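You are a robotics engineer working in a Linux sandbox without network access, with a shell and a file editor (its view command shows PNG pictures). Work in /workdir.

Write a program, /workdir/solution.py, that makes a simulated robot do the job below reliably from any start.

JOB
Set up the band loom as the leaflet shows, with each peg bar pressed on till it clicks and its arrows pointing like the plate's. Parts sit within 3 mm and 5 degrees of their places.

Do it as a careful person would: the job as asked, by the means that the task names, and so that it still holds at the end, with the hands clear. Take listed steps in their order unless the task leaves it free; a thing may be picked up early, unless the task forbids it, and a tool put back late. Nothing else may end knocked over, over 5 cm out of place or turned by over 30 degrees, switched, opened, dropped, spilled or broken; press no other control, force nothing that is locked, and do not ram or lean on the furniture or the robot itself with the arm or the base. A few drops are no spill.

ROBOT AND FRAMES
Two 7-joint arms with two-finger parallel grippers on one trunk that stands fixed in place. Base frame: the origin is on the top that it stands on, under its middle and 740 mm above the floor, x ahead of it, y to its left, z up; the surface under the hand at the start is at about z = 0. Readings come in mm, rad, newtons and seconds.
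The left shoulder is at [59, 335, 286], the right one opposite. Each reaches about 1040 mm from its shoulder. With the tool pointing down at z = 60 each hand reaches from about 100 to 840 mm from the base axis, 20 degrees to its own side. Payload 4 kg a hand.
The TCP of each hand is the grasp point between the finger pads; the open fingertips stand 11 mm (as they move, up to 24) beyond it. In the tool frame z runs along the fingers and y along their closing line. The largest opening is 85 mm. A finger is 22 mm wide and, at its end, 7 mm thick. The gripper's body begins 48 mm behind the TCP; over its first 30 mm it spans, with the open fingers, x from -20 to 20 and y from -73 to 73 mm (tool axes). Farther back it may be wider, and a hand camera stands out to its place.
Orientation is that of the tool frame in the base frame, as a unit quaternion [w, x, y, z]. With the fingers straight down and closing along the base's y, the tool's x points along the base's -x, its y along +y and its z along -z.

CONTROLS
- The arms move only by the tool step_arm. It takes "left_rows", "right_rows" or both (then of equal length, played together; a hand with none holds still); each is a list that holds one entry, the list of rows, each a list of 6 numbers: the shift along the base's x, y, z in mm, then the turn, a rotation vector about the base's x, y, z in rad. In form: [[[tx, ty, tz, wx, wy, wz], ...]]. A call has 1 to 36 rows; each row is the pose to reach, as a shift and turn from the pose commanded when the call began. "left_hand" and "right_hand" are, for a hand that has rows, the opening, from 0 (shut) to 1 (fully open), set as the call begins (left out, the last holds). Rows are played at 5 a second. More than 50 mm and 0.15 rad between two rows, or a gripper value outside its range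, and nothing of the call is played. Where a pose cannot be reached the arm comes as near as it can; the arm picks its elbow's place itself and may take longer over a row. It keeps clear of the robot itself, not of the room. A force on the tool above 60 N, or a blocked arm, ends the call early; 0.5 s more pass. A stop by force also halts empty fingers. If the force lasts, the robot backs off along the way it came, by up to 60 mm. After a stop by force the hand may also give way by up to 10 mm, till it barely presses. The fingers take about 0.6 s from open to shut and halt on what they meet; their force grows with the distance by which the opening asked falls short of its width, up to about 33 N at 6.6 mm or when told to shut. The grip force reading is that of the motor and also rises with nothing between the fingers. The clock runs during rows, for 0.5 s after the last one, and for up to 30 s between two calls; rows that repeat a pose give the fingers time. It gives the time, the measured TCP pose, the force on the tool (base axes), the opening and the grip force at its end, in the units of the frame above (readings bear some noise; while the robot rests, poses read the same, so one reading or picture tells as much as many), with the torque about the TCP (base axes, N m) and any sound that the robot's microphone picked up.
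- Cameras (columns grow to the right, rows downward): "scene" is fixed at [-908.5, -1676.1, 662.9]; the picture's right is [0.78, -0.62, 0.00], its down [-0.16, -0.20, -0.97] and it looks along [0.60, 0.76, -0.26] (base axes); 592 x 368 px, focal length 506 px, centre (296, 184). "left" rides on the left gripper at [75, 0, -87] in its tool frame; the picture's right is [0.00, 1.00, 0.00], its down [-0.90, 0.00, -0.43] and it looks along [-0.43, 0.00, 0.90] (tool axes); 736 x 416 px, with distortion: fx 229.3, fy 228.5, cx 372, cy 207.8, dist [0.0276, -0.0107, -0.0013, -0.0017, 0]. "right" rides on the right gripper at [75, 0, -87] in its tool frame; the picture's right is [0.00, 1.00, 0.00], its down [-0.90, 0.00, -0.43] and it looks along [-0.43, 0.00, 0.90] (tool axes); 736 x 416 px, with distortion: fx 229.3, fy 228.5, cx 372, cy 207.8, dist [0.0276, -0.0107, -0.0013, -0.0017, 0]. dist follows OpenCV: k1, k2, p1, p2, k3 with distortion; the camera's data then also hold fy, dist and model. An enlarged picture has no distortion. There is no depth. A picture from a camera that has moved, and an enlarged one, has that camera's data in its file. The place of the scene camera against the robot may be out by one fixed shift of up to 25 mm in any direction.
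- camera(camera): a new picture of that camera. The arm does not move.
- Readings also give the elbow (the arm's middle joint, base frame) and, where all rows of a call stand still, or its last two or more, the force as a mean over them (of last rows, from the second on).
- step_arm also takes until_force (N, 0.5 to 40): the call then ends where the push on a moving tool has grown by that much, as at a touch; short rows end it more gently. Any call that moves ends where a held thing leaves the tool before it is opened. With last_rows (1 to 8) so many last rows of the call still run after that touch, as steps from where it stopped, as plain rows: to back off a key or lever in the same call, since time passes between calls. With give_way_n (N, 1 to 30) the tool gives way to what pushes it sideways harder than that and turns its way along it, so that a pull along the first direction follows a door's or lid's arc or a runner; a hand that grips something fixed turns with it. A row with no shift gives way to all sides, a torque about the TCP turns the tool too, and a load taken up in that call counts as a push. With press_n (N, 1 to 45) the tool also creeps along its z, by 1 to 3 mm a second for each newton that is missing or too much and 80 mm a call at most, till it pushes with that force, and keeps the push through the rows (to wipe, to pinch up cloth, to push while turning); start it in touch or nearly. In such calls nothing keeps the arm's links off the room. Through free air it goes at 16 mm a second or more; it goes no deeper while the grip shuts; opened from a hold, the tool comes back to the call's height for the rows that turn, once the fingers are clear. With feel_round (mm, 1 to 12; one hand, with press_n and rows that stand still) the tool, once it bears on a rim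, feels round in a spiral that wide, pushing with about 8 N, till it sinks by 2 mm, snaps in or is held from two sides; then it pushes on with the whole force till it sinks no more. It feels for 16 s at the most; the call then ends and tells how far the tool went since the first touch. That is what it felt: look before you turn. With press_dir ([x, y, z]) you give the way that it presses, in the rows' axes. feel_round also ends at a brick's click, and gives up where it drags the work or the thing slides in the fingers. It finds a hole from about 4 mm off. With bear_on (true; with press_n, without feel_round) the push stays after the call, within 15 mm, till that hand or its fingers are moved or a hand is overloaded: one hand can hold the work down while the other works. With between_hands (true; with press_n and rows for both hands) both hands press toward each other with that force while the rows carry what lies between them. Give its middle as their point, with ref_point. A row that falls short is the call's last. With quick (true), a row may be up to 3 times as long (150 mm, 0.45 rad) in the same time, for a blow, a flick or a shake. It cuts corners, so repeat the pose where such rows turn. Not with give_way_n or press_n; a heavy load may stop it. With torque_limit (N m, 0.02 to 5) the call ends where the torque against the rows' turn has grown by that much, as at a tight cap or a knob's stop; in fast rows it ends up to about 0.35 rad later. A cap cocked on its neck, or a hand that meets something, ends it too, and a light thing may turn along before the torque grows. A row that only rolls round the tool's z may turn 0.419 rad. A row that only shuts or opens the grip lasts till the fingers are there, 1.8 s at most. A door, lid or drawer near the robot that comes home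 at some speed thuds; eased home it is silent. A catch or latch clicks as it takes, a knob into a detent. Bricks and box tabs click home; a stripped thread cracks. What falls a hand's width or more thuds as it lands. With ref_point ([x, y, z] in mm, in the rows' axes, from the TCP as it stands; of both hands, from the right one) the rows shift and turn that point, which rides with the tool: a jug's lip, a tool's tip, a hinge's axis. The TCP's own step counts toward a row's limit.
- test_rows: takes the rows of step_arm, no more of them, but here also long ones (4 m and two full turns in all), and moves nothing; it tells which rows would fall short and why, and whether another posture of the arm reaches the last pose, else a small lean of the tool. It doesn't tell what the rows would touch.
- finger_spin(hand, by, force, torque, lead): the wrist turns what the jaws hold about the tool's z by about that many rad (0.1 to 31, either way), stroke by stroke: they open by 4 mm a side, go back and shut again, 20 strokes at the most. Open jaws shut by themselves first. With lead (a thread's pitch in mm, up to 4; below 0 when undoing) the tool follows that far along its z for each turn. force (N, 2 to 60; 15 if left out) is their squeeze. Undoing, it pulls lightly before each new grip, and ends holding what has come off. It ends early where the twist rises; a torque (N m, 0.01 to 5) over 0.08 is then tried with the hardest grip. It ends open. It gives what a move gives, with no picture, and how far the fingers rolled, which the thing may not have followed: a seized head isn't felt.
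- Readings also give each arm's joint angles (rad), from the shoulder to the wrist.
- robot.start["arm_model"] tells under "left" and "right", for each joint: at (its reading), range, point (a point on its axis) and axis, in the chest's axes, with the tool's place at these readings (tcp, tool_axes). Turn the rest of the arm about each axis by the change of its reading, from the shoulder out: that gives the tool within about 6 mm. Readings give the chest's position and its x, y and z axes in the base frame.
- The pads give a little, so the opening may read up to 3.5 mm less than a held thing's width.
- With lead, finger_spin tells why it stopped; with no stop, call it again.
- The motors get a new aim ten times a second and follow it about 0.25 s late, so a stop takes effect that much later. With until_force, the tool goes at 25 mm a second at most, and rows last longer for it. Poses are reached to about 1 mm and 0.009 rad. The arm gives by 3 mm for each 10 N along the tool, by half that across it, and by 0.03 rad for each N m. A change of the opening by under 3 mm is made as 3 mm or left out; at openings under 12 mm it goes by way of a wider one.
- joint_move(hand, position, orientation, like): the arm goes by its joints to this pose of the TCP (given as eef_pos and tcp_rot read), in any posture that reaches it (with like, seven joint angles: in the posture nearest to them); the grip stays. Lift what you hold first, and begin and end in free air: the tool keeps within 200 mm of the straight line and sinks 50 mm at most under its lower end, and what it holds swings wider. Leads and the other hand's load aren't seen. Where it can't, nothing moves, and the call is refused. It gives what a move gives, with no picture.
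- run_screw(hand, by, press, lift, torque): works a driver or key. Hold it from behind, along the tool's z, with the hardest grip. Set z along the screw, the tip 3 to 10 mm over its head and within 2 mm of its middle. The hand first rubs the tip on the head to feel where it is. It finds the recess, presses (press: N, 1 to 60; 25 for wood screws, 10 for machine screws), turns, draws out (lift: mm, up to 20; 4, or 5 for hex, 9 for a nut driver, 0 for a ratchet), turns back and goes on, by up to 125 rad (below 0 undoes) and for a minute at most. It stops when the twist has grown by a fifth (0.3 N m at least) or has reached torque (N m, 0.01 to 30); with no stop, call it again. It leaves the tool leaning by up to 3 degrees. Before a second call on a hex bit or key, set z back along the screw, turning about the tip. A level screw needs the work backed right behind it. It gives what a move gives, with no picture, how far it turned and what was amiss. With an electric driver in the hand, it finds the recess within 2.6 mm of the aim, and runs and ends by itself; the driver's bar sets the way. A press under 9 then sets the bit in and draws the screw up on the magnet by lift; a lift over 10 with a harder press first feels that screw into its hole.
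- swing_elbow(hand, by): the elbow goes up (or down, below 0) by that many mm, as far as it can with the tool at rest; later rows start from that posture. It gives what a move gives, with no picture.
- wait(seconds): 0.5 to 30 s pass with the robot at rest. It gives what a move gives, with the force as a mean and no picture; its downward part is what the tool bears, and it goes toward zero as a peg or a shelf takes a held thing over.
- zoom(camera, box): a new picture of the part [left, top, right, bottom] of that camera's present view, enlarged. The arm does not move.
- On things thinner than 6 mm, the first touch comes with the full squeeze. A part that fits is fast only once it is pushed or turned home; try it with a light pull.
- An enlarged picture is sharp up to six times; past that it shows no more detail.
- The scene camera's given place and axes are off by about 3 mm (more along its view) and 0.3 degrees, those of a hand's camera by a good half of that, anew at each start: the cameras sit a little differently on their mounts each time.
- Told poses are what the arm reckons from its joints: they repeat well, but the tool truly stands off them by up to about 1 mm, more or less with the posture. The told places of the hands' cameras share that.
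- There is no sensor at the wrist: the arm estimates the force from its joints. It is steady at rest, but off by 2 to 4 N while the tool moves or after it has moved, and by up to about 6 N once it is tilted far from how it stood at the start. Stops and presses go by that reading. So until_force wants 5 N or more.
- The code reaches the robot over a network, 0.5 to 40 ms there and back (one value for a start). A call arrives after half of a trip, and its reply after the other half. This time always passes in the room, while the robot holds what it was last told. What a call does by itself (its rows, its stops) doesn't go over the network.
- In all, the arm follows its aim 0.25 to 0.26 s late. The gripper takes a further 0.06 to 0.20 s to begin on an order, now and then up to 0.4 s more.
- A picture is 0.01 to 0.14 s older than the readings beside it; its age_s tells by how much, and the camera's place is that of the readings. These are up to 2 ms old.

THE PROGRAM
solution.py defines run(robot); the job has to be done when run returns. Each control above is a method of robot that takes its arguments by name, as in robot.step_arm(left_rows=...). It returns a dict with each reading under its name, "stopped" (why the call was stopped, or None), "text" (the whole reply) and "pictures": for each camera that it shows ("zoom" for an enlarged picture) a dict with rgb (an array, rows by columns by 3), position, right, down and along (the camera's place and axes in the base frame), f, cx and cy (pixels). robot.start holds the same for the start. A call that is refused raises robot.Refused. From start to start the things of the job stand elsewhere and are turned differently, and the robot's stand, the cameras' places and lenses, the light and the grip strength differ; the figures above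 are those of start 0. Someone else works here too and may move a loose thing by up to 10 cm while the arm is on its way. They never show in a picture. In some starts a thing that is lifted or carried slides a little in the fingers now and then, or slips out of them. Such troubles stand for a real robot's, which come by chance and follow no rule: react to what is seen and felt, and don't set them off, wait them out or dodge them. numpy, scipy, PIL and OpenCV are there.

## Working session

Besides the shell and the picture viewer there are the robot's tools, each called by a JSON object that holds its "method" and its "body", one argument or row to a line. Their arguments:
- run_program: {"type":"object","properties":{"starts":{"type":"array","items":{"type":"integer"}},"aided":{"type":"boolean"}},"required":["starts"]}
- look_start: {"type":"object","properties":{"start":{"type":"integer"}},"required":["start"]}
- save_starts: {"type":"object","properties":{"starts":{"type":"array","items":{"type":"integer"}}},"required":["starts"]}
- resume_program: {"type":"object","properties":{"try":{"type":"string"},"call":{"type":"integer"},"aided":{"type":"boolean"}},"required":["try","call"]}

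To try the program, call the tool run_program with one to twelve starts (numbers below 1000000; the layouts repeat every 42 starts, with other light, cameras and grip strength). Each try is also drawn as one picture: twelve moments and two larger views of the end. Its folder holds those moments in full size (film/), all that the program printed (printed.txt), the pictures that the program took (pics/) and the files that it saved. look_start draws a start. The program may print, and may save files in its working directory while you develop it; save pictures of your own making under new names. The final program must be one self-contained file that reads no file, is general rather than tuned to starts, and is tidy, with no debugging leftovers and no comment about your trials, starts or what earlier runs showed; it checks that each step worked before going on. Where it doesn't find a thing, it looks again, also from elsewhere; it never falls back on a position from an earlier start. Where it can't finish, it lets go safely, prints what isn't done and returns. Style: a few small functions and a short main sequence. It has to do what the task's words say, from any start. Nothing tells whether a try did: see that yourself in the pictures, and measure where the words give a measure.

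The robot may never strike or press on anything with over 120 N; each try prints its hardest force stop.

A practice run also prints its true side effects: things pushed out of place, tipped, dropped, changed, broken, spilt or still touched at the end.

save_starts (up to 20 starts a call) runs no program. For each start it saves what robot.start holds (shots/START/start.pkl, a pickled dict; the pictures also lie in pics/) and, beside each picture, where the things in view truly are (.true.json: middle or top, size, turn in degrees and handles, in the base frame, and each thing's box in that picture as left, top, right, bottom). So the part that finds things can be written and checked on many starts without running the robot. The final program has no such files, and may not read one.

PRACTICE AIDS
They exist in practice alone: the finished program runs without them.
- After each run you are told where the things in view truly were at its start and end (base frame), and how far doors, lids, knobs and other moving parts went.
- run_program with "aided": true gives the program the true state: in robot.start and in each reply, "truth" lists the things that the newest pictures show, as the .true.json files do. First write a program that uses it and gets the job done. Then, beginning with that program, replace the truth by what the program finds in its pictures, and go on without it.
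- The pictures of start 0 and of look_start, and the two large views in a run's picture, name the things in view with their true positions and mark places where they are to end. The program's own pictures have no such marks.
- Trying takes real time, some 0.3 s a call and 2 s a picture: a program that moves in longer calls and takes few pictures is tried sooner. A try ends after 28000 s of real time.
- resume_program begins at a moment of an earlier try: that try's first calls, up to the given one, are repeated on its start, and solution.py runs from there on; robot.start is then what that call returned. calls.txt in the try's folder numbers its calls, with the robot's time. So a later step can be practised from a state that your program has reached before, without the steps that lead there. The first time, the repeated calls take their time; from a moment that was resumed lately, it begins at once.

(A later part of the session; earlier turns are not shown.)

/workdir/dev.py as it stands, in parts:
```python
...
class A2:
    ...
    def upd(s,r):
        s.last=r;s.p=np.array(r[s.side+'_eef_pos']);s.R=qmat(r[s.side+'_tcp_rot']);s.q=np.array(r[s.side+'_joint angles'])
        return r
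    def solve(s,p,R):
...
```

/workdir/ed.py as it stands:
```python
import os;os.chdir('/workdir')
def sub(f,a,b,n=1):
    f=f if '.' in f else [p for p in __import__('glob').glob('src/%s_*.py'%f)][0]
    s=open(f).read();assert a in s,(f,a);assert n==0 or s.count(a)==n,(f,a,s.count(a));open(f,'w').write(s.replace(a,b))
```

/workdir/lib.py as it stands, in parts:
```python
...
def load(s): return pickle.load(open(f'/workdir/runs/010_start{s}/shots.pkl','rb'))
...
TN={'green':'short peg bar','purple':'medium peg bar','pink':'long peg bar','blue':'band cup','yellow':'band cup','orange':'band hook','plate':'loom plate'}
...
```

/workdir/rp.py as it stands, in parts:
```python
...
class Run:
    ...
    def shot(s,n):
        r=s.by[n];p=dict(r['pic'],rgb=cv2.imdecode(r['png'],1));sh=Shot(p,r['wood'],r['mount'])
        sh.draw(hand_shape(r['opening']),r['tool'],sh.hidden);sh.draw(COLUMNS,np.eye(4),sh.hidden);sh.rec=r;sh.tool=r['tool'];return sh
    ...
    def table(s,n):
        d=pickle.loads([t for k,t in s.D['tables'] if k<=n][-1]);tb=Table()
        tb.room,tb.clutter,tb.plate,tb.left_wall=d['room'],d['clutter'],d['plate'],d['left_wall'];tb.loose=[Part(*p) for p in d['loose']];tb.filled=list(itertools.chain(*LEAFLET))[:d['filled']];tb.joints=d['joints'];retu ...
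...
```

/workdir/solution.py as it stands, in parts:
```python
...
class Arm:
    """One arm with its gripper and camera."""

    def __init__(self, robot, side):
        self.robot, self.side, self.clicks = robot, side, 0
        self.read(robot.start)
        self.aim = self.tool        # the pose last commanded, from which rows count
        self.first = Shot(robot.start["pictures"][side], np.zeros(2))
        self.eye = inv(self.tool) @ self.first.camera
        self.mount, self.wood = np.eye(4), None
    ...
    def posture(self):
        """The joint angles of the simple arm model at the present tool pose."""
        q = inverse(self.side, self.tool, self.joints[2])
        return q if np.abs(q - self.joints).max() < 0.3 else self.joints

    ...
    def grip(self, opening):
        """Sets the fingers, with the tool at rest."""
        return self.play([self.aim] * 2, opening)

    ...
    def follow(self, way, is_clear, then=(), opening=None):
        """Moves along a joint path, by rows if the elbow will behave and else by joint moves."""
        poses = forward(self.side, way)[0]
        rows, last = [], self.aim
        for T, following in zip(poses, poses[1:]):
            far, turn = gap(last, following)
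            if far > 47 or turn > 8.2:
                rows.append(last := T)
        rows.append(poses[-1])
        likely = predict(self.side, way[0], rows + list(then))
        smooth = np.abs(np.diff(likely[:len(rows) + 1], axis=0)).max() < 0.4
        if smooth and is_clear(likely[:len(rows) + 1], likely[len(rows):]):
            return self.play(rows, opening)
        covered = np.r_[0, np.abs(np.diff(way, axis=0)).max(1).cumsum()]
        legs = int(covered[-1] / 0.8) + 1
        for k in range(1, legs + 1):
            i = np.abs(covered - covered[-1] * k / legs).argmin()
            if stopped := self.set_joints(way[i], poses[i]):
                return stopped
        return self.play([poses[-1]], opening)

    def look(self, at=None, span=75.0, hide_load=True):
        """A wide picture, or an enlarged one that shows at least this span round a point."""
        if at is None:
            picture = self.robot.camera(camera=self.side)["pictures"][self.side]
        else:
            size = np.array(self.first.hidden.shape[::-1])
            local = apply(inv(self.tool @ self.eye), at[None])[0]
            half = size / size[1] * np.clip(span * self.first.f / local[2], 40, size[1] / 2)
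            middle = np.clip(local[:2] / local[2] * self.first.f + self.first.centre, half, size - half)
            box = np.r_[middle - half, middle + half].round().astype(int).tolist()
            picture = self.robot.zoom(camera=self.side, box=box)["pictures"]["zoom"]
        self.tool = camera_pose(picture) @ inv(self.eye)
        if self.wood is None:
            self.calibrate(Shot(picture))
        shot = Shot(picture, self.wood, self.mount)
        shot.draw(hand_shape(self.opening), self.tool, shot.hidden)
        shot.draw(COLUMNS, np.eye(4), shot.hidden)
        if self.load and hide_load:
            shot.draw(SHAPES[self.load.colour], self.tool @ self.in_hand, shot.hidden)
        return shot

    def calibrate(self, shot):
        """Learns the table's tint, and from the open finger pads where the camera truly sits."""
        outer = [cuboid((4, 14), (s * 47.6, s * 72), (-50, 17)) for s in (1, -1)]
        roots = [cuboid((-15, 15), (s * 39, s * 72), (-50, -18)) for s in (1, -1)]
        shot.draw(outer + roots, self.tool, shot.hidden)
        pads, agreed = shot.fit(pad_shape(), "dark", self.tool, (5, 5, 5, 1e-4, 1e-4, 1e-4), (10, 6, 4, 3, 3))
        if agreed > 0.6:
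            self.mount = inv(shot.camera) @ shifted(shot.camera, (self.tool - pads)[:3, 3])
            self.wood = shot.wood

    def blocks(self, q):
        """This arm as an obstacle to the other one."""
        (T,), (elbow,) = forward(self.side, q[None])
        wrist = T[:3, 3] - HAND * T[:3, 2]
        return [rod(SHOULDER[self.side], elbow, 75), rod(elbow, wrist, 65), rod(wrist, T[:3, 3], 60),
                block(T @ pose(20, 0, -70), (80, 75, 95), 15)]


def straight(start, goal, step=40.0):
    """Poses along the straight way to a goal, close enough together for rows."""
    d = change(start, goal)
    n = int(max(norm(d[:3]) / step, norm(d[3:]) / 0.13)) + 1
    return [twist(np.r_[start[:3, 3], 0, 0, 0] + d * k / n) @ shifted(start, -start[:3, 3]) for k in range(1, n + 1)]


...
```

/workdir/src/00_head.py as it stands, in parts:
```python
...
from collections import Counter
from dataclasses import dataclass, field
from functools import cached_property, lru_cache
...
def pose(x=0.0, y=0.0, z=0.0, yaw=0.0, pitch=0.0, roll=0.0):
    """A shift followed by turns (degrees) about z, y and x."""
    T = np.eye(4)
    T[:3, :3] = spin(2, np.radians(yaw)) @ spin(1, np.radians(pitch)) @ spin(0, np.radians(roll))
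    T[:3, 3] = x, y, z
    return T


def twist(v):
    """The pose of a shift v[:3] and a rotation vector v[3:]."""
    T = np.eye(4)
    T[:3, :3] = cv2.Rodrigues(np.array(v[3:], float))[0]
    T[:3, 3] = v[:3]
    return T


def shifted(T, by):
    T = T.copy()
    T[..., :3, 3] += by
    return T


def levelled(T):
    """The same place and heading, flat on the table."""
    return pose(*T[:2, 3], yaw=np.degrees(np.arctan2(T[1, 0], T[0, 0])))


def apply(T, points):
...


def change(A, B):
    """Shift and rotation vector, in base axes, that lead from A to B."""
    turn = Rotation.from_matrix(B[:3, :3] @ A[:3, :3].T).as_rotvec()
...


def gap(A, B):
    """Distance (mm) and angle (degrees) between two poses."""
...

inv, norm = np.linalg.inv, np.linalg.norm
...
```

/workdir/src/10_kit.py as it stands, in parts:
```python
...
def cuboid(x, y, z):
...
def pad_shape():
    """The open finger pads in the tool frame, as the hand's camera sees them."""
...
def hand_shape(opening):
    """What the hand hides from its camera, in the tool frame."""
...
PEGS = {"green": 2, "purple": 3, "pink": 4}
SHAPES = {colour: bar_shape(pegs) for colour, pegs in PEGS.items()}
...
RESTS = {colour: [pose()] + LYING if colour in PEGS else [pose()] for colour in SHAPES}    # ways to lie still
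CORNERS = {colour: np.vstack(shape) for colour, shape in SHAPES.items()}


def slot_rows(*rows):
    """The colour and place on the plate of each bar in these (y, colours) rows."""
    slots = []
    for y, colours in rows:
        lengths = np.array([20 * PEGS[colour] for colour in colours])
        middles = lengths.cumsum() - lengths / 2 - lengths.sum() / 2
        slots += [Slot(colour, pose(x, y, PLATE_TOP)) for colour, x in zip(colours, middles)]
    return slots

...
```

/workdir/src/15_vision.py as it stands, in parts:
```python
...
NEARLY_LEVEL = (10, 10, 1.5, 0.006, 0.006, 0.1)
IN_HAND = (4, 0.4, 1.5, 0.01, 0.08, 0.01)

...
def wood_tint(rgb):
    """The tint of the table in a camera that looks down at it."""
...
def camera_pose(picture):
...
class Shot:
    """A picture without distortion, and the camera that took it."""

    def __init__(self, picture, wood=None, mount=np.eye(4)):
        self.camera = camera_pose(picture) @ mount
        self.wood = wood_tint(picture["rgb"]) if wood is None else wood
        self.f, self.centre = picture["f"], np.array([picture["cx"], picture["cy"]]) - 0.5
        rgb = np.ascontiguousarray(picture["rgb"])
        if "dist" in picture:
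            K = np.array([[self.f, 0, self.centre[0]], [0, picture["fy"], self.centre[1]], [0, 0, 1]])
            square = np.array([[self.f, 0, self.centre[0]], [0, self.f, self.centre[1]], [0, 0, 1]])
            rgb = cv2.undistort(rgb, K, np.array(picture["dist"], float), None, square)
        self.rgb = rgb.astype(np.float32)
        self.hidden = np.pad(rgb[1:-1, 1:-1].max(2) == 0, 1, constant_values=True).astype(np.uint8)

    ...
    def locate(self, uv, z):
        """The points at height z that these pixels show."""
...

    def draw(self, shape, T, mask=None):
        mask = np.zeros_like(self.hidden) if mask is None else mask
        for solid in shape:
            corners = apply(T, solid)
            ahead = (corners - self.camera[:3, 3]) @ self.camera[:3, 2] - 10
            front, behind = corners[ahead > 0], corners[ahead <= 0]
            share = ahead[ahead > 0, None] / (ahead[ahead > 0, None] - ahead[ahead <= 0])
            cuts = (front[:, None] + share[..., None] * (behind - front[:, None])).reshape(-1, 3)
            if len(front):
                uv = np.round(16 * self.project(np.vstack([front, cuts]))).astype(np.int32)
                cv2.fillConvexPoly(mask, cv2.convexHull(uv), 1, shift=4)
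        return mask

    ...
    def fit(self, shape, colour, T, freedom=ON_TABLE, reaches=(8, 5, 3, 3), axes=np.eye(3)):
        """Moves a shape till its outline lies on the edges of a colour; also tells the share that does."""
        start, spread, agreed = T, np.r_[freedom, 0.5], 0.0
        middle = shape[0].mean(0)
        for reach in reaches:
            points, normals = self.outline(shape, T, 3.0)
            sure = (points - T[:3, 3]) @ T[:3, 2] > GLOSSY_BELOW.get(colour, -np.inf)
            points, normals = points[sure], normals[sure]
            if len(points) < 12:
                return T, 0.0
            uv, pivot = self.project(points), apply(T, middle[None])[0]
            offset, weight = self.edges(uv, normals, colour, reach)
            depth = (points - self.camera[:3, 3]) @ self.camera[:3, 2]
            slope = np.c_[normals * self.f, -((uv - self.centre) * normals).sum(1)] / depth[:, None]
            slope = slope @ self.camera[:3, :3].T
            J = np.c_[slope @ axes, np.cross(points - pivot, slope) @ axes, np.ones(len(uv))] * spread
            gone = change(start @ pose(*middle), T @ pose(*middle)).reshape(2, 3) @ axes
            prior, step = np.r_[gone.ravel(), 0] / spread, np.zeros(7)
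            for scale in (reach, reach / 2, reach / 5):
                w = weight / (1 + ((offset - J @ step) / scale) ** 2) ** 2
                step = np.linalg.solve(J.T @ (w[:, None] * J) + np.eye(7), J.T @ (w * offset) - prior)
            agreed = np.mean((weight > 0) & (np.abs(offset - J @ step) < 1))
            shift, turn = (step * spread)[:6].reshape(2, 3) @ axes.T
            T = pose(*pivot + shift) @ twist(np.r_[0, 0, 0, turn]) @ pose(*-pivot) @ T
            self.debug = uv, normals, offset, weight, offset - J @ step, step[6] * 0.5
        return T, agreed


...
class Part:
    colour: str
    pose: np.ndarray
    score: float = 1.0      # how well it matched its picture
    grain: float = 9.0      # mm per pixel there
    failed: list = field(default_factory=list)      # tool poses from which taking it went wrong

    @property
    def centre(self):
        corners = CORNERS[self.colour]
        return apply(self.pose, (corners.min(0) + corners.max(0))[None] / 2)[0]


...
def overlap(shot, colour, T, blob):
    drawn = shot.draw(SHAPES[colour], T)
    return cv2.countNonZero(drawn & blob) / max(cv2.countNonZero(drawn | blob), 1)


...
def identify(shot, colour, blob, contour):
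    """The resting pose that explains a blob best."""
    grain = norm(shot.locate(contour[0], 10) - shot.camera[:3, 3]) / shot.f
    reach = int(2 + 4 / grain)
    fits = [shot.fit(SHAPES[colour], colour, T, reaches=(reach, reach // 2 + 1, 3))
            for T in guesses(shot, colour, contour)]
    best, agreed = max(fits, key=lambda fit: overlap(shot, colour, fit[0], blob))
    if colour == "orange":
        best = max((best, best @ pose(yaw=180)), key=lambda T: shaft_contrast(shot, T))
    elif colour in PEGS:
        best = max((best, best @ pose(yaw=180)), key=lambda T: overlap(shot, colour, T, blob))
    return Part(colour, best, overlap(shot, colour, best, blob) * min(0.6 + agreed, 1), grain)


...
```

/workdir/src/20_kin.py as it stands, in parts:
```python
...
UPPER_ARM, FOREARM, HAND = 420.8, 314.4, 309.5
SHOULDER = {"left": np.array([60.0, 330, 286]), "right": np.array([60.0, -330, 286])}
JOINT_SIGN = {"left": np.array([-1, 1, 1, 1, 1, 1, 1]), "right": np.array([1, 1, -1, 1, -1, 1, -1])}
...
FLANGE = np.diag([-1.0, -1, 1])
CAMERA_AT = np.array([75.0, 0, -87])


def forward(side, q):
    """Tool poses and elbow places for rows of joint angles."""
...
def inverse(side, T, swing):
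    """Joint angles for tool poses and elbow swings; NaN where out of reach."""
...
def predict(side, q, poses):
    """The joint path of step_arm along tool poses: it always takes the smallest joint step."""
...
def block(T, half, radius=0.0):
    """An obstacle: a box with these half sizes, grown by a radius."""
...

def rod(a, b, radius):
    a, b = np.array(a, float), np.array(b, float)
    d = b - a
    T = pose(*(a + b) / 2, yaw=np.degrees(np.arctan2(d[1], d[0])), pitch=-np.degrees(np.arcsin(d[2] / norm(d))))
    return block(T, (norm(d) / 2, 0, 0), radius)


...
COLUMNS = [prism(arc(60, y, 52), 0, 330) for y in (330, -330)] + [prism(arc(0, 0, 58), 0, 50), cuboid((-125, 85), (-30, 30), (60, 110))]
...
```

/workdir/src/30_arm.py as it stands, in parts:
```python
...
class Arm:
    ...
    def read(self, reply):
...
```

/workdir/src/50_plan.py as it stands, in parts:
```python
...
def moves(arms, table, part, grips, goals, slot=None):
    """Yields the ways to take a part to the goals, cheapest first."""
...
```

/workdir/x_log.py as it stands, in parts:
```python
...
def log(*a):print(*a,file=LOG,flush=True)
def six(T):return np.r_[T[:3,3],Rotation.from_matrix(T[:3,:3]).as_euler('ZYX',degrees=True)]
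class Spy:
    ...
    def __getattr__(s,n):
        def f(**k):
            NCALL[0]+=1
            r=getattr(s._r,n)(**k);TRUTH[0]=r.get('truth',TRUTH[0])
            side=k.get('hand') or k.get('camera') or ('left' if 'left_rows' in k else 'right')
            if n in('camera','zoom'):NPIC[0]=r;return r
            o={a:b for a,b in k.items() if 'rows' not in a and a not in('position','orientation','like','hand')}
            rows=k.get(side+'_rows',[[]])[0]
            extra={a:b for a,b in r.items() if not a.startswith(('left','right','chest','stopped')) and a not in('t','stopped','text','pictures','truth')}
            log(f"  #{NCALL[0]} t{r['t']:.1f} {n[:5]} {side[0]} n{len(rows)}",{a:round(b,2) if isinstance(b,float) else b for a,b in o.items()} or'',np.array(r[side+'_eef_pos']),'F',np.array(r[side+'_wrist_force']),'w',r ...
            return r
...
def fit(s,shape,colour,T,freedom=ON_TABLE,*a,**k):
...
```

```bash
cd /workdir; cat > t.py <<'E'
from rp import *
import re
def tru(r,c,T):
    ts=[t for t in r['truth'] if t['name']==TN[c]];t=min(ts,key=lambda t:norm(np.array(t['centre'][:2])-T[:2,3]));return np.array(t['centre'])-(0,0,13)
for s in range(6):
    R=Run('017_start%d'%s);prev=None;L=open(R.dir+'/log.txt').read().split('\n');shots=R.D['shots'];o={'left':[],'right':[]}
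    for i,r in enumerate(shots):
        f=[x for x in r['fits'] if x[0] in PEGS]
        if f and 14<r['opening']<18 and len(r['fits'])==1 and not np.allclose(f[0][1],f[0][2]):
            if prev is not None and r['n']-prev<8: prev=r['n'];continue
            prev=r['n'];c,T0,T1,q=f[0]
            p=shots[i-1];P=min([x[1] for x in p['fits'] if x[0]==c],key=lambda T:norm(T[:2,3]-p['tool'][:2,3]))
            k=[j for j,l in enumerate(L) if l.startswith('  #%d '%(p['n']+3))][0]
            e=np.array([float(v) for v in re.findall(r'-?\d+\.\d*',L[k+1].split('q')[0])])
            tool=r['tool'];nom=inv(tool)@T0
            G=P@inv(nom);G2=shifted(G,e[:3])
            sh=R.shot(r['n']);sh.draw([cuboid((-80,4),(-30,30),(-10,30))],tool,sh.hidden)
            T,a=sh.fit(SHAPES[c],c,T0,(4,0.2,0.02,1e-4,1e-4,1e-4),(24,12,6,4),tool[:3,:3])
            a1=G[:3,:3].T@(P[:3,3]-tru(p,c,P));a2=tool[:3,:3].T@(T[:3,3]-tru(r,c,T))
            b1=G[:3,:3].T@(tru(p,c,P)-G2[:3,3]);b2=tool[:3,:3].T@(tru(r,c,T)-tool[:3,3])
            o[r['side']].append([*a1[:2],*a2,*(b2-b1)])
    for k,v in o.items():
        if v:print(s,k,len(v),'pre',np.mean(v,0)[:2],'inhand',np.mean(v,0)[2:5],'moved',np.mean(v,0)[5:],'sd',np.std(v,0)[[0,2,5]])
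E
python3 t.py
```

```text
0 left 4 pre [1.03 0.77] inhand [1.14 0.31 0.  ] moved [-1.03  0.58 -0.08] sd [0.38 0.37 0.6 ]
0 right 1 pre [456.51 -87.57] inhand [ 271.42 -206.85  -74.16] moved [185.44 119.44  69.33] sd [0. 0. 0.]
1 left 3 pre [-0.96 -0.76] inhand [-1.18  0.25  0.38] moved [ 1.33 -1.08  0.29] sd [0.54 0.05 0.45]
1 right 2 pre [93.11  1.94] inhand [ 94.83  64.85 -35.86] moved [ -1.98 -62.45  33.38] sd [92.38 94.62  2.15]
2 left 6 pre [-26.97 -24.29] inhand [-9.47 11.14 -9.62] moved [-17.63 -35.76  11.47] sd [60.61 21.86 38.53]
2 right 7 pre [ 47.33 -16.92] inhand [ 34.79  -6.25 -10.09] moved [ 12.73 -10.76   9.92] sd [116.72  86.06  30.5 ]
3 left 9 pre [-18.86  15.08] inhand [ 7.34  6.66 -6.85] moved [-26.74   8.35   7.7 ] sd [55.17 18.44 73.74]
3 right 6 pre [-24.19 -36.86] inhand [  0.18  20.79 -19.52] moved [-24.44 -58.1   20.28] sd [61.5  35.33 92.5 ]
4 left 9 pre [-7.4  -2.53] inhand [  6.13 -27.25  -8.32] moved [-15.24  24.44   7.63] sd [25.73 12.75 38.49]
4 right 1 pre [-1.94  1.18] inhand [-1.16  1.59  0.72] moved [-0.32 -0.94 -0.65] sd [0. 0. 0.]
5 left 5 pre [ 0.34 -0.42] inhand [ 0.55 -0.63  0.07] moved [-0.8  -0.23  0.2 ] sd [0.47 0.14 0.31]
5 right 3 pre [ 57.04 -73.13] inhand [ 19.92 -20.14 -20.84] moved [ 38.54 -53.13  23.97] sd [82.41 28.14 53.8 ]
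```

```bash
cd /workdir; cat > t.py <<'E'
from rp import *
import re
num=lambda s:np.array([float(v) for v in re.findall(r'-?\d+\.\d*',s)])
for s in range(6):
    R=Run('017_start%d'%s);L=open(R.dir+'/log.txt').read().split('\n');o={}
    for j,l in enumerate(L):
        if l.startswith('   pic') and L[j-1].startswith('        err'):
            n=int(l.split()[1]);r=R.by[n];a=num(L[j-1].split('q')[0]);b=num(l.split('err')[1])
            if norm(a[:3])>3:continue
            o.setdefault((r['side'],'dist' in r['pic']),[]).append(np.r_[r['tool'][:3,:3].T@(b-a)[:3],r['tool'][:3,:3].T@(b-a)[3:],r['tool'][:3,:3].T@a[:3]])
    for k,v in sorted(o.items()):print(s,k,len(v),np.mean(v,0),np.std(v,0)[[0,1,2,6,7,8]])
for s in (0,1,4):
    st=pickle.load(open(f'shots/{s}/start.pkl','rb'))
    for side in('left','right'):
        w,x,y,z=st[side+'_tcp_rot'];T=pose(*st[side+'_eef_pos']);T[:3,:3]=Rotation.from_quat([x,y,z,w]).as_matrix()
        print(s,side,six(inv(T)@camera_pose(st['pictures'][side])),st[side+'_tcp_rot'])
E
python3 t.py
```

```text
0 ('left', False) 17 [ 0.66  0.37  0.07 -0.01  0.    0.02  0.14 -0.03 -0.09] [0.6  0.35 0.22 0.5  0.44 0.43]
0 ('left', True) 1 [ 1.27  0.62 -0.13  0.07 -0.03  0.04  0.7  -0.5   0.9 ] [0. 0. 0. 0. 0. 0.]
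0 ('right', False) 6 [-0.4   0.19  0.33 -0.   -0.03  0.02  0.07  0.4  -0.22] [0.27 0.14 0.19 0.66 0.49 0.18]
0 ('right', True) 1 [-0.46  0.28  0.32 -0.03 -0.02  0.    0.8  -0.   -0.2 ] [0. 0. 0. 0. 0. 0.]
1 ('left', False) 11 [-1.1   0.64 -0.19  0.04 -0.02  0.05  0.28  0.09  0.31] [0.38 0.45 0.28 0.44 0.46 0.48]
1 ('left', True) 2 [-0.88  0.77 -0.27  0.   -0.09  0.07  0.7  -0.15  0.1 ] [0.23 0.13 0.05 0.5  0.25 0.  ]
1 ('right', False) 10 [-0.06 -0.54  0.24  0.08  0.01 -0.03  0.    0.64  0.15] [0.25 0.25 0.19 0.57 0.48 0.55]
1 ('right', True) 1 [-0.02 -0.51  0.39  0.06  0.02 -0.09  0.1   0.5   0.2 ] [0. 0. 0. 0. 0. 0.]
2 ('left', False) 31 [-0.1   0.25 -0.08 -0.02 -0.04 -0.05 -0.09  0.03  0.13] [0.43 0.42 0.19 0.53 0.45 0.54]
2 ('left', True) 4 [-0.29  0.1  -0.13  0.   -0.02 -0.05 -0.32  0.26 -0.1 ] [0.35 0.53 0.24 0.34 0.33 0.2 ]
2 ('right', False) 36 [-0.21 -0.3  -0.16  0.07 -0.07  0.03 -0.07  0.05  0.33] [0.23 0.3  0.17 0.72 0.44 0.5 ]
2 ('right', True) 3 [-0.26 -0.39 -0.18  0.09 -0.02  0.05 -0.36 -0.3  -0.03] [0.11 0.12 0.2  0.87 0.21 0.63]
3 ('left', False) 40 [ 0.6  -0.22 -0.12 -0.04 -0.06  0.06 -0.02  0.09  0.  ] [0.28 0.42 0.19 0.51 0.35 0.61]
3 ('left', True) 2 [ 0.75 -0.31 -0.01 -0.1  -0.08  0.07 -0.51 -0.5  -0.55] [0.06 0.17 0.09 0.39 0.   0.45]
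3 ('right', False) 35 [ 0.13 -0.09 -0.15  0.02 -0.02 -0.01 -0.    0.01  0.16] [0.27 0.28 0.14 0.54 0.47 0.34]
3 ('right', True) 1 [-0.15  0.06 -0.18 -0.03  0.03 -0.02  0.6  -0.6  -0.41] [0. 0. 0. 0. 0. 0.]
4 ('left', False) 47 [ 1.42  0.02 -0.14 -0.1   0.05  0.02  0.18 -0.06 -0.03] [0.55 0.62 0.23 0.54 0.46 0.5 ]
4 ('left', True) 7 [ 1.52 -0.42 -0.   -0.06  0.05  0.04 -0.31 -0.05  0.3 ] [0.32 0.23 0.14 0.21 0.28 0.5 ]
4 ('right', False) 12 [-0.26  0.81  0.11 -0.1   0.02 -0.01  0.   -0.39  0.35] [0.56 0.2  0.19 0.44 0.46 0.33]
4 ('right', True) 3 [-0.26  0.6   0.04 -0.05  0.02 -0.04  0.17 -0.34  0.34] [0.49 0.17 0.23 0.53 0.09 0.2 ]
5 ('left', False) 22 [ 0.71 -0.1  -0.25 -0.04 -0.06 -0.03  0.31 -0.39  0.28] [0.28 0.43 0.12 0.56 0.59 0.34]
5 ('left', True) 1 [ 1.21 -0.29  0.03 -0.12 -0.    0.02 -0.3   0.3   0.5 ] [0. 0. 0. 0. 0. 0.]
5 ('right', False) 14 [-0.35  0.57 -0.05 -0.01 -0.02  0.    0.11 -0.02  0.07] [0.17 0.32 0.22 0.41 0.56 0.59]
5 ('right', True) 1 [-0.53  0.66 -0.01 -0.02 -0.   -0.04  1.   -0.4   0.6 ] [0. 0. 0. 0. 0. 0.]
0 left [ 74.7   -0.6  -87.4   89.97  -0.03 -25.47] [0.0, 0.0, 1.0, 0.0]
0 right [ 75.12  -0.38 -88.25  90.01  -0.   -25.46] [0.001, 0.0, 1.0, -0.001]
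1 left [ 75.9   -0.13 -87.1   89.99   0.01 -25.51] [0.0, 0.0, 1.0, 0.001]
1 right [ 75.42   0.2  -88.05  90.03   0.08 -25.46] [0.001, 0.0, 1.0, 0.0]
4 left [ 74.1   -0.3  -87.2   90.02  -0.11 -25.47] [0.0, 0.0, 1.0, 0.0]
4 right [ 75.08  -0.63 -87.95  90.05  -0.06 -25.56] [-0.001, 0.001, 1.0, -0.001]
```

```bash
cd /workdir; cat > t.py <<'E'
from rp import *
import re
num=lambda s:np.array([float(v) for v in re.findall(r'-?\d+\.\d*',s)])
for s in range(6):
    R=Run('017_start%d'%s);L=open(R.dir+'/log.txt').read().split('\n');o={}
    for j,l in enumerate(L):
        if l.startswith('   pic') and L[j-1].startswith('        err'):
            n=int(l.split()[1]);r=R.by[n];a=num(L[j-1].split('q')[0])[:3];b=num(l.split('err')[1])[:3]
            if norm(a[:3])>3:continue
            aim=r['tool'][:3,3]-b;cam=np.array(r['pic']['position'])
            o.setdefault(r['side'],[]).append((r['tool'][:3,:3],aim,aim+a,cam))
    for k,v in sorted(o.items()):
        if len(v)<10:continue
        Rm,aim,rd,cam=map(np.array,zip(*v))
        A=np.concatenate([Rm[:,:,:],np.tile(np.eye(3),(len(v),1,1))],2).reshape(-1,6)
        out=[]
        for y in (cam-rd,cam-aim):
            y=(y-Rm@np.array([75,0,-87.5])).ravel()
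            x=np.linalg.solve(A.T@A+np.diag([.01]*3+[.1]*3),A.T@y);out+=[x.round(1),(y-A@x).reshape(-1,3).std(0)]
        print(s,k,len(v),'cam-read',*out[:2],'cam-aim',*out[2:],'read-aim',(rd-aim).mean(0),(rd-aim).std(0))
E
python3 t.py
```

```text
0 left 18 cam-read [ 0.   0.1  0.5  0.3 -0.7  0.4] [0.19 0.17 0.13] cam-aim [ 0.2  0.   0.5  0.3 -0.8  0.4] [0.47 0.5  0.4 ] read-aim [-0.01 -0.16  0.02] [0.46 0.5  0.46]
1 left 13 cam-read [ 0.1 -0.1  0.2 -0.9  0.   0. ] [0.12 0.19 0.16] cam-aim [ 0.2 -0.1  0.8 -0.8 -0.3  0.4] [0.44 0.39 0.43] read-aim [ 0.05 -0.41 -0.27] [0.41 0.46 0.45]
1 right 11 cam-read [ 0.1 -0.2  0.2 -0.2  0.4  0.5] [0.16 0.08 0.16] cam-aim [-0.2 -0.1  0.7  0.4  0.8  0.8] [0.3  0.52 0.45] read-aim [ 0.72  0.15 -0.11] [0.38 0.53 0.48]
2 left 35 cam-read [ 0.   0.   0.2 -0.4 -0.4  0.1] [0.15 0.14 0.16] cam-aim [-0.1  0.1  0.1 -0.4 -0.5 -0.2] [0.53 0.41 0.56] read-aim [ 0.02 -0.06 -0.11] [0.49 0.45 0.55]
2 right 39 cam-read [-0.1 -0.1 -0.1 -0.4  0.   0.2] [0.16 0.15 0.17] cam-aim [-0.1 -0.1 -0.8 -0.3 -0.  -0.8] [0.46 0.73 0.49] read-aim [ 0.06 -0.08 -0.32] [0.46 0.71 0.53]
3 left 42 cam-read [-0.1 -0.   0.1  0.7 -0.   0.1] [0.17 0.13 0.16] cam-aim [-0.2 -0.  -0.1  0.6 -0.1 -0.2] [0.36 0.52 0.64] read-aim [-0.07 -0.    0.02] [0.35 0.52 0.62]
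3 right 36 cam-read [ 0.   0.   0.1  0.1 -0.3  0.4] [0.13 0.15 0.13] cam-aim [ 0.   0.   0.3  0.2 -0.2  0.5] [0.5  0.44 0.34] read-aim [-0.    0.16 -0.13] [0.51 0.5  0.33]
4 left 54 cam-read [ 0.1  0.1 -0.2  0.7 -0.7 -0.4] [0.16 0.17 0.18] cam-aim [ 0.1  0.2  0.3  1.  -0.8  0.1] [0.39 0.52 0.52] read-aim [ 0.19 -0.17  0.01] [0.4  0.51 0.52]
4 right 15 cam-read [ 0.2  0.1  0.4 -0.  -0.6  0.9] [0.12 0.12 0.15] cam-aim [ 0.4 -0.1  0.1 -0.3 -0.8  0.1] [0.37 0.35 0.31] read-aim [-0.44 -0.05 -0.36] [0.37 0.43 0.32]
5 left 23 cam-read [-0.   0.2  0.2  0.6 -0.3  0.1] [0.13 0.17 0.13] cam-aim [ 0.1  0.1  0.7  1.  -0.7  0.3] [0.53 0.52 0.33] read-aim [ 0.41 -0.44 -0.26] [0.5  0.54 0.32]
5 right 15 cam-read [ 0.  -0.1  0.1  0.2 -0.4  0.5] [0.17 0.15 0.15] cam-aim [ 0.2 -0.2  0.6  0.2 -0.4  0.8] [0.43 0.48 0.7 ] read-aim [-0.06  0.12 -0.08] [0.48 0.49 0.63]
```

```bash
cd /workdir; cat > t.py <<'E'
from rp import *
import re
num=lambda s:np.array([float(v) for v in re.findall(r'-?\d+\.\d*',s)])
A=[];B=[]
for s in range(6):
    R=Run('017_start%d'%s);L=open(R.dir+'/log.txt').read().split('\n');o={}
    for j,l in enumerate(L):
        if "'until_force': 10" in l and 'TOUCH' not in l and L[j-1].startswith('        err'):
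            A.append([num(L[j+k].split('q')[0])[:6] for k in(-1,1,3)])
A=np.array(A);print(len(A),A.mean(0),A.std(0))
for a,b in((0,1),(1,2)):print([round(np.corrcoef(A[:,a,k],A[:,b,k])[0,1],2) for k in range(6)],(A[:,a]-A[:,b]).std(0))
E
python3 t.py; for s in 0 1 2 3 4 5; do ./lg 017_start$s | grep -c "'press_n': 30"; ./lg 017_start$s | grep -c "feel_round"; done | xargs
```

```text
136 [[ 0.01 -0.03 -0.25 -0.    0.06  0.01]
 [ 0.09 -0.07 -0.24  0.    0.05  0.01]
 [ 0.1  -0.01 -0.04  0.    0.03 -0.  ]] [[0.46 0.47 0.49 0.2  0.18 0.2 ]
 [0.41 0.49 0.47 0.19 0.18 0.19]
 [0.42 0.55 0.8  0.19 0.17 0.18]]
[np.float64(0.62), np.float64(0.66), np.float64(0.65), np.float64(0.95), np.float64(0.95), np.float64(0.98)] [0.38 0.4  0.4  0.06 0.06 0.04]
[np.float64(0.84), np.float64(0.74), np.float64(0.45), np.float64(0.95), np.float64(0.91), np.float64(0.69)] [0.24 0.38 0.73 0.06 0.07 0.15]
5 0 4 1 13 0 15 2 10 7 8 2
```

```bash
cd /workdir; cp -r src src_017
cat > t.py <<'E'
from ed import sub
# ---- head
sub('00','''def levelled(T):
    """The same place and heading, flat on the table."""
    return pose(*T[:2, 3], yaw=np.degrees(np.arctan2(T[1, 0], T[0, 0])))
''','''def heading(T):
    return np.degrees(np.arctan2(T[1, 0], T[0, 0]))


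def levelled(T):
    """The same place and heading, flat on the table."""
    return pose(*T[:2, 3], yaw=heading(T))
''')
# ---- kit
sub('10','''CORNERS = {colour: np.vstack(shape) for colour, shape in SHAPES.items()}
''','''CORNERS = {colour: np.vstack(shape) for colour, shape in SHAPES.items()}
MIDDLES = {colour: (corners.min(0) + corners.max(0)) / 2 for colour, corners in CORNERS.items()}


@lru_cache
def bulk(colour):
    """Points all over a part."""
    shares = np.linspace(0, 0.5, 9)[:, None, None, None]
    points = np.vstack([(solid + shares * (solid[:, None] - solid)).reshape(-1, 3) for solid in SHAPES[colour]])
    return points[np.unique(points // 2, axis=0, return_index=True)[1]]
''')
# ---- vision
sub('15','IN_HAND = (4, 0.4, 1.5, 0.01, 0.08, 0.01)','IN_HAND = (4, 0.2, 0.02, 1e-4, 1e-4, 1e-4)')
sub('15','''    def __init__(self, picture, wood=None, mount=np.eye(4)):
        self.camera = camera_pose(picture) @ mount
        self.wood = wood_tint(picture["rgb"]) if wood is None else wood
''','''    def __init__(self, picture, camera, wood):
        self.camera, self.wood = camera, wood
''')
sub('15','''    def draw(self, shape, T, mask=None):''','''    def grain(self, point):
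        """The width of a pixel at a point."""
        return norm(point - self.camera[:3, 3]) / self.f

    def draw(self, shape, T, mask=None):''')
sub('15','''            self.debug = uv, normals, offset, weight, offset - J @ step, step[6] * 0.5
''','')
sub('15','''    failed: list = field(default_factory=list)      # tool poses from which taking it went wrong
''','''    askew: bool = False     # it lies on or against something else
''')
sub('15','''        corners = CORNERS[self.colour]
        return apply(self.pose, (corners.min(0) + corners.max(0))[None] / 2)[0]
''','''        return apply(self.pose, MIDDLES[self.colour][None])[0]
''')
sub('15','grain = norm(shot.locate(contour[0], 10) - shot.camera[:3, 3]) / shot.f','grain = shot.grain(shot.locate(contour[0], 10))')
sub('15','''    drawn = shot.draw(SHAPES[colour], T)
    return cv2''','''    drawn = cv2.subtract(shot.draw(SHAPES[colour], T), shot.hidden)
    return cv2''')
open('src/15_vision.py','a').write('''

def triangulate(shots, masks):
    """The point nearest to the rays through the middles of the masks."""
    across, origins = [], []
    for shot, mask in zip(shots, masks):
        ray = shot.locate(np.argwhere(mask).mean(0)[::-1], 0) - shot.camera[:3, 3]
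        across.append(np.eye(3) - np.outer(ray, ray) / (ray @ ray))
        origins.append(across[-1] @ shot.camera[:3, 3])
    return np.linalg.solve(sum(across), sum(origins))


def identify_askew(shots, masks, colour):
    """The pose, of any kind, that best explains the masks in several pictures."""
    middle, random = pose(*MIDDLES[colour]), np.random.default_rng(0)

    def rated(T):
        return np.mean([overlap(shot, colour, T @ inv(middle), mask) for shot, mask in zip(shots, masks)]), T

    centre = triangulate(shots, masks)
    trials = [rated(pose(*centre, yaw=yaw, roll=roll)) for yaw in range(0, 180, 20) for roll in range(0, 360, 45)]
    for keep, size in ((10, 1), (6, 0.6), (3, 0.35), (2, 0.2), (1, 0.1)):
        trials = sorted(trials, key=lambda trial: -trial[0])[:keep]
        for k, _ in itertools.product(range(keep), range(60)):
            step = size * random.normal(0, (8, 4, 4, 0.5, 0.25, 0.2)) * (random.random(6) < 0.5)
            trials[k] = max(trials[k], rated(trials[k][1] @ twist(step)), key=lambda trial: trial[0])
    score, T = trials[0]
    return Part(colour, T @ inv(middle), score, askew=True)
''')
sub('00','from dataclasses import dataclass, field','from dataclasses import dataclass')
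# ---- kin
sub('20','''CAMERA_AT = np.array([75.0, 0, -87])
''','')
sub('20','''def rod(a, b, radius):''','''def block_corners(b):
    return (cuboid(*np.outer(b[12:15] + b[15], (-1, 1))) + b[9:12]) @ b[:9].reshape(3, 3).T


def rod(a, b, radius):''')
E
python3 t.py
cat > src/30_arm.py <<'E'


# ---------------------------------------------------------------- moving an arm

class Arm:
    """One arm with its gripper and camera."""

    def __init__(self, robot, side):
        self.robot, self.side, self.clicks = robot, side, 0
        self.read(robot.start)
        self.aim = self.tool        # the pose last commanded, from which rows count
        self.hover = None           # the pose from which the hand went down
        self.lens = robot.start["pictures"][side]
        self.eye = inv(self.tool) @ camera_pose(self.lens)
        self.wood, self.calibrated = None, False
        self.load, self.in_hand = None, None    # the part in the fingers and its pose in the tool frame

    def read(self, reply):
        w, x, y, z = reply[self.side + "_tcp_rot"]
        self.tool = pose(*reply[self.side + "_eef_pos"])
        self.tool[:3, :3] = Rotation.from_quat([x, y, z, w]).as_matrix()
        self.joints = JOINT_SIGN[self.side] * reply[self.side + "_joint angles"]
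        self.opening = reply[self.side + "_grip_width"]
        self.clicks += "snap" in reply.get("heard", "")

    def call(self, control, **arguments):
        """Makes a move; tells why it was stopped or refused, if it was."""
        try:
            reply = control(**arguments)
        except self.robot.Refused as refusal:
            return str(refusal)
        self.read(reply)
        return reply["stopped"]

    def posture(self):
        """The joint angles of the simple arm model at the present tool pose."""
        q = inverse(self.side, self.tool, self.joints[2])
        return q if np.abs(q - self.joints).max() < 0.3 else self.joints

    def play(self, poses, opening=None, step=49.0, **options):
        """Moves straight from pose to pose; tells why the arm stopped early, if it did."""
        if opening is not None:
            options[self.side + "_hand"] = float(np.clip(opening / 85, 0, 1))
        poses = [T for a, b in zip([self.aim, *poses], poses) for T in straight(a, b, step)]
        for first in range(0, len(poses), 36):
            rows = poses[first:first + 36]
            options[self.side + "_rows"] = [[change(self.aim, T).tolist() for T in rows]]
            stopped = self.call(self.robot.step_arm, **options)
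            far, turn = gap(self.tool, rows[-1])
            self.aim = self.tool if stopped or "press_n" in options or far > 3 or turn > 1.5 else rows[-1]
            if stopped:
                return stopped
        return None

    def grip(self, opening):
        """Sets the fingers, with the tool at rest."""
        return self.play([self.aim] * 2, opening)

    def back_off(self):
        """Goes back up to where the hand came down from."""
        return None if self.hover is None else self.play([self.hover], step=15)

    def set_joints(self, q, goal):
        x, y, z, w = Rotation.from_matrix(goal[:3, :3]).as_quat().tolist()
        stopped = self.call(self.robot.joint_move, hand=self.side, position=goal[:3, 3].tolist(),
                            orientation=[w, x, y, z], like=(JOINT_SIGN[self.side] * q).tolist())
        self.aim = self.tool
        return stopped

    def follow(self, way, is_clear, then=(), opening=None):
        """Moves along a joint path, by rows if the elbow will behave and else by joint moves."""
        poses = forward(self.side, way)[0]
        rows, last, self.hover = [], self.aim, None
        for T, following in zip(poses, poses[1:]):
            far, turn = gap(last, following)
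            if far > 47 or turn > 8.2:
                rows.append(last := T)
        rows.append(poses[-1])
        likely = predict(self.side, way[0], rows + list(then))
        smooth = np.abs(np.diff(likely[:len(rows) + 1], axis=0)).max() < 0.4
        if smooth and is_clear(likely[:len(rows) + 1], likely[len(rows):]):
            return self.play(rows, opening)
        covered = np.r_[0, np.abs(np.diff(way, axis=0)).max(1).cumsum()]
        legs = int(covered[-1] / 0.8) + 1
        for k in range(1, legs + 1):
            i = np.abs(covered - covered[-1] * k / legs).argmin()
            if stopped := self.set_joints(way[i], poses[i]):
                return stopped
        return self.play([poses[-1]], opening)

    def zoom(self, at, span):
        size, f = np.array(self.lens["rgb"].shape[1::-1]), self.lens["f"]
        local = apply(inv(self.tool @ self.eye), at[None])[0]
        half = size / size[1] * np.clip(span * f / local[2], 40, size[1] / 2)
        middle = np.clip(local[:2] / local[2] * f + (self.lens["cx"], self.lens["cy"]), half, size - half)
        box = np.r_[middle - half, middle + half].round().astype(int).tolist()
        return self.robot.zoom(camera=self.side, box=box)["pictures"]["zoom"]

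    def look(self, at=None, span=75.0, hide_load=True):
        """A wide picture, or an enlarged one that shows at least this span round a point."""
        picture = self.robot.camera(camera=self.side)["pictures"][self.side] if at is None else self.zoom(at, span)
        turned = camera_pose(picture) @ inv(self.eye)
        self.tool = shifted(turned, (self.tool - turned)[:3, 3])
        if at is None and self.opening > 84 and not self.calibrated:
            self.calibrate(picture)
        shot = Shot(picture, self.tool @ self.eye, self.wood)
        shot.draw(hand_shape(self.opening), self.tool, shot.hidden)
        shot.draw(COLUMNS, np.eye(4), shot.hidden)
        if self.load and hide_load:
            shot.draw(SHAPES[self.load.colour], self.tool @ self.in_hand, shot.hidden)
        return shot

    def calibrate(self, picture):
        """Learns the table's tint, and from the open finger pads where the camera truly sits."""
        self.wood = wood_tint(picture["rgb"])
        shot = Shot(picture, self.tool @ self.eye, self.wood)
        outer = [cuboid((4, 14), (s * 47.6, s * 72), (-50, 17)) for s in (1, -1)]
        roots = [cuboid((-15, 15), (s * 39, s * 72), (-50, -18)) for s in (1, -1)]
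        shot.draw(outer + roots, self.tool, shot.hidden)
        pads, agreed = shot.fit(pad_shape(), "dark", self.tool, (5, 5, 5, 1e-4, 1e-4, 1e-4), (10, 6, 4, 3, 3))
        self.calibrated = agreed > 0.6
        if self.calibrated:
            self.eye = inv(self.tool) @ shifted(shot.camera, (self.tool - pads)[:3, 3])

    def blocks(self, q):
        """This arm as an obstacle to the other one."""
        (T,), (elbow,) = forward(self.side, q[None])
        wrist = T[:3, 3] - HAND * T[:3, 2]
        return [rod(SHOULDER[self.side], elbow, 75), rod(elbow, wrist, 65), rod(wrist, T[:3, 3], 60),
                block(T @ pose(20, 0, -70), (80, 75, 95), 15)]


def straight(start, goal, step):
    """Poses along the straight way to a goal, close enough together for rows."""
    d = change(start, goal)
    n = int(max(norm(d[:3]) / step, norm(d[3:]) / 0.147)) + 1
    return [twist(np.r_[start[:3, 3], 0, 0, 0] + d * k / n) @ shifted(start, -start[:3, 3]) for k in range(1, n + 1)]


def joint_line(*postures):
    legs = [np.linspace(a, b, int(np.abs(b - a).max() / 0.012) + 2)[1:] for a, b in zip(postures, postures[1:])]
    return np.vstack([postures[0]] + legs)
E
cat > t.py <<'E'
from rp import *
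E
python3 - <<'E'
import pickle,glob,numpy as np
for d in sorted(glob.glob('/workdir/runs/017*')):
    D=pickle.load(open(d+'/data.pkl','rb'));t=pickle.loads(D['tables'][0][1]);py=t['plate'][1,3]
    ys=[T[1,3]-py for c,T in t['loose']];C=np.array(t['clutter'])
    print(d[-6:],'parts y',int(min(ys)),int(max(ys)),'clutter y max',np.sort(C[:,10]+C[:,13]-py)[::-1][:5].round(),'x',C[np.argsort(-(C[:,10]+C[:,13]))[:3],9])
E
```

```text
start0 parts y -339 474 clutter y max [-401. -401. -421. -431. -436.] x [452.5 480.  272.5]
start1 parts y -378 400 clutter y max [-422. -422. -437. -447. -452.] x [452.5 480.  272.5]
start2 parts y -356 433 clutter y max [-434. -434. -454. -454. -459.] x [385.  362.5 152.5]
start3 parts y -355 455 clutter y max [-414. -414. -414. -434. -434.] x [392.5 422.5 440. ]
start4 parts y -390 420 clutter y max [-450. -470. -475. -480. -485.] x [480.  272.5 452.5]
start5 parts y -401 440 clutter y max [-433. -443. -453. -468. -468.] x [480.  452.5 272.5]
```

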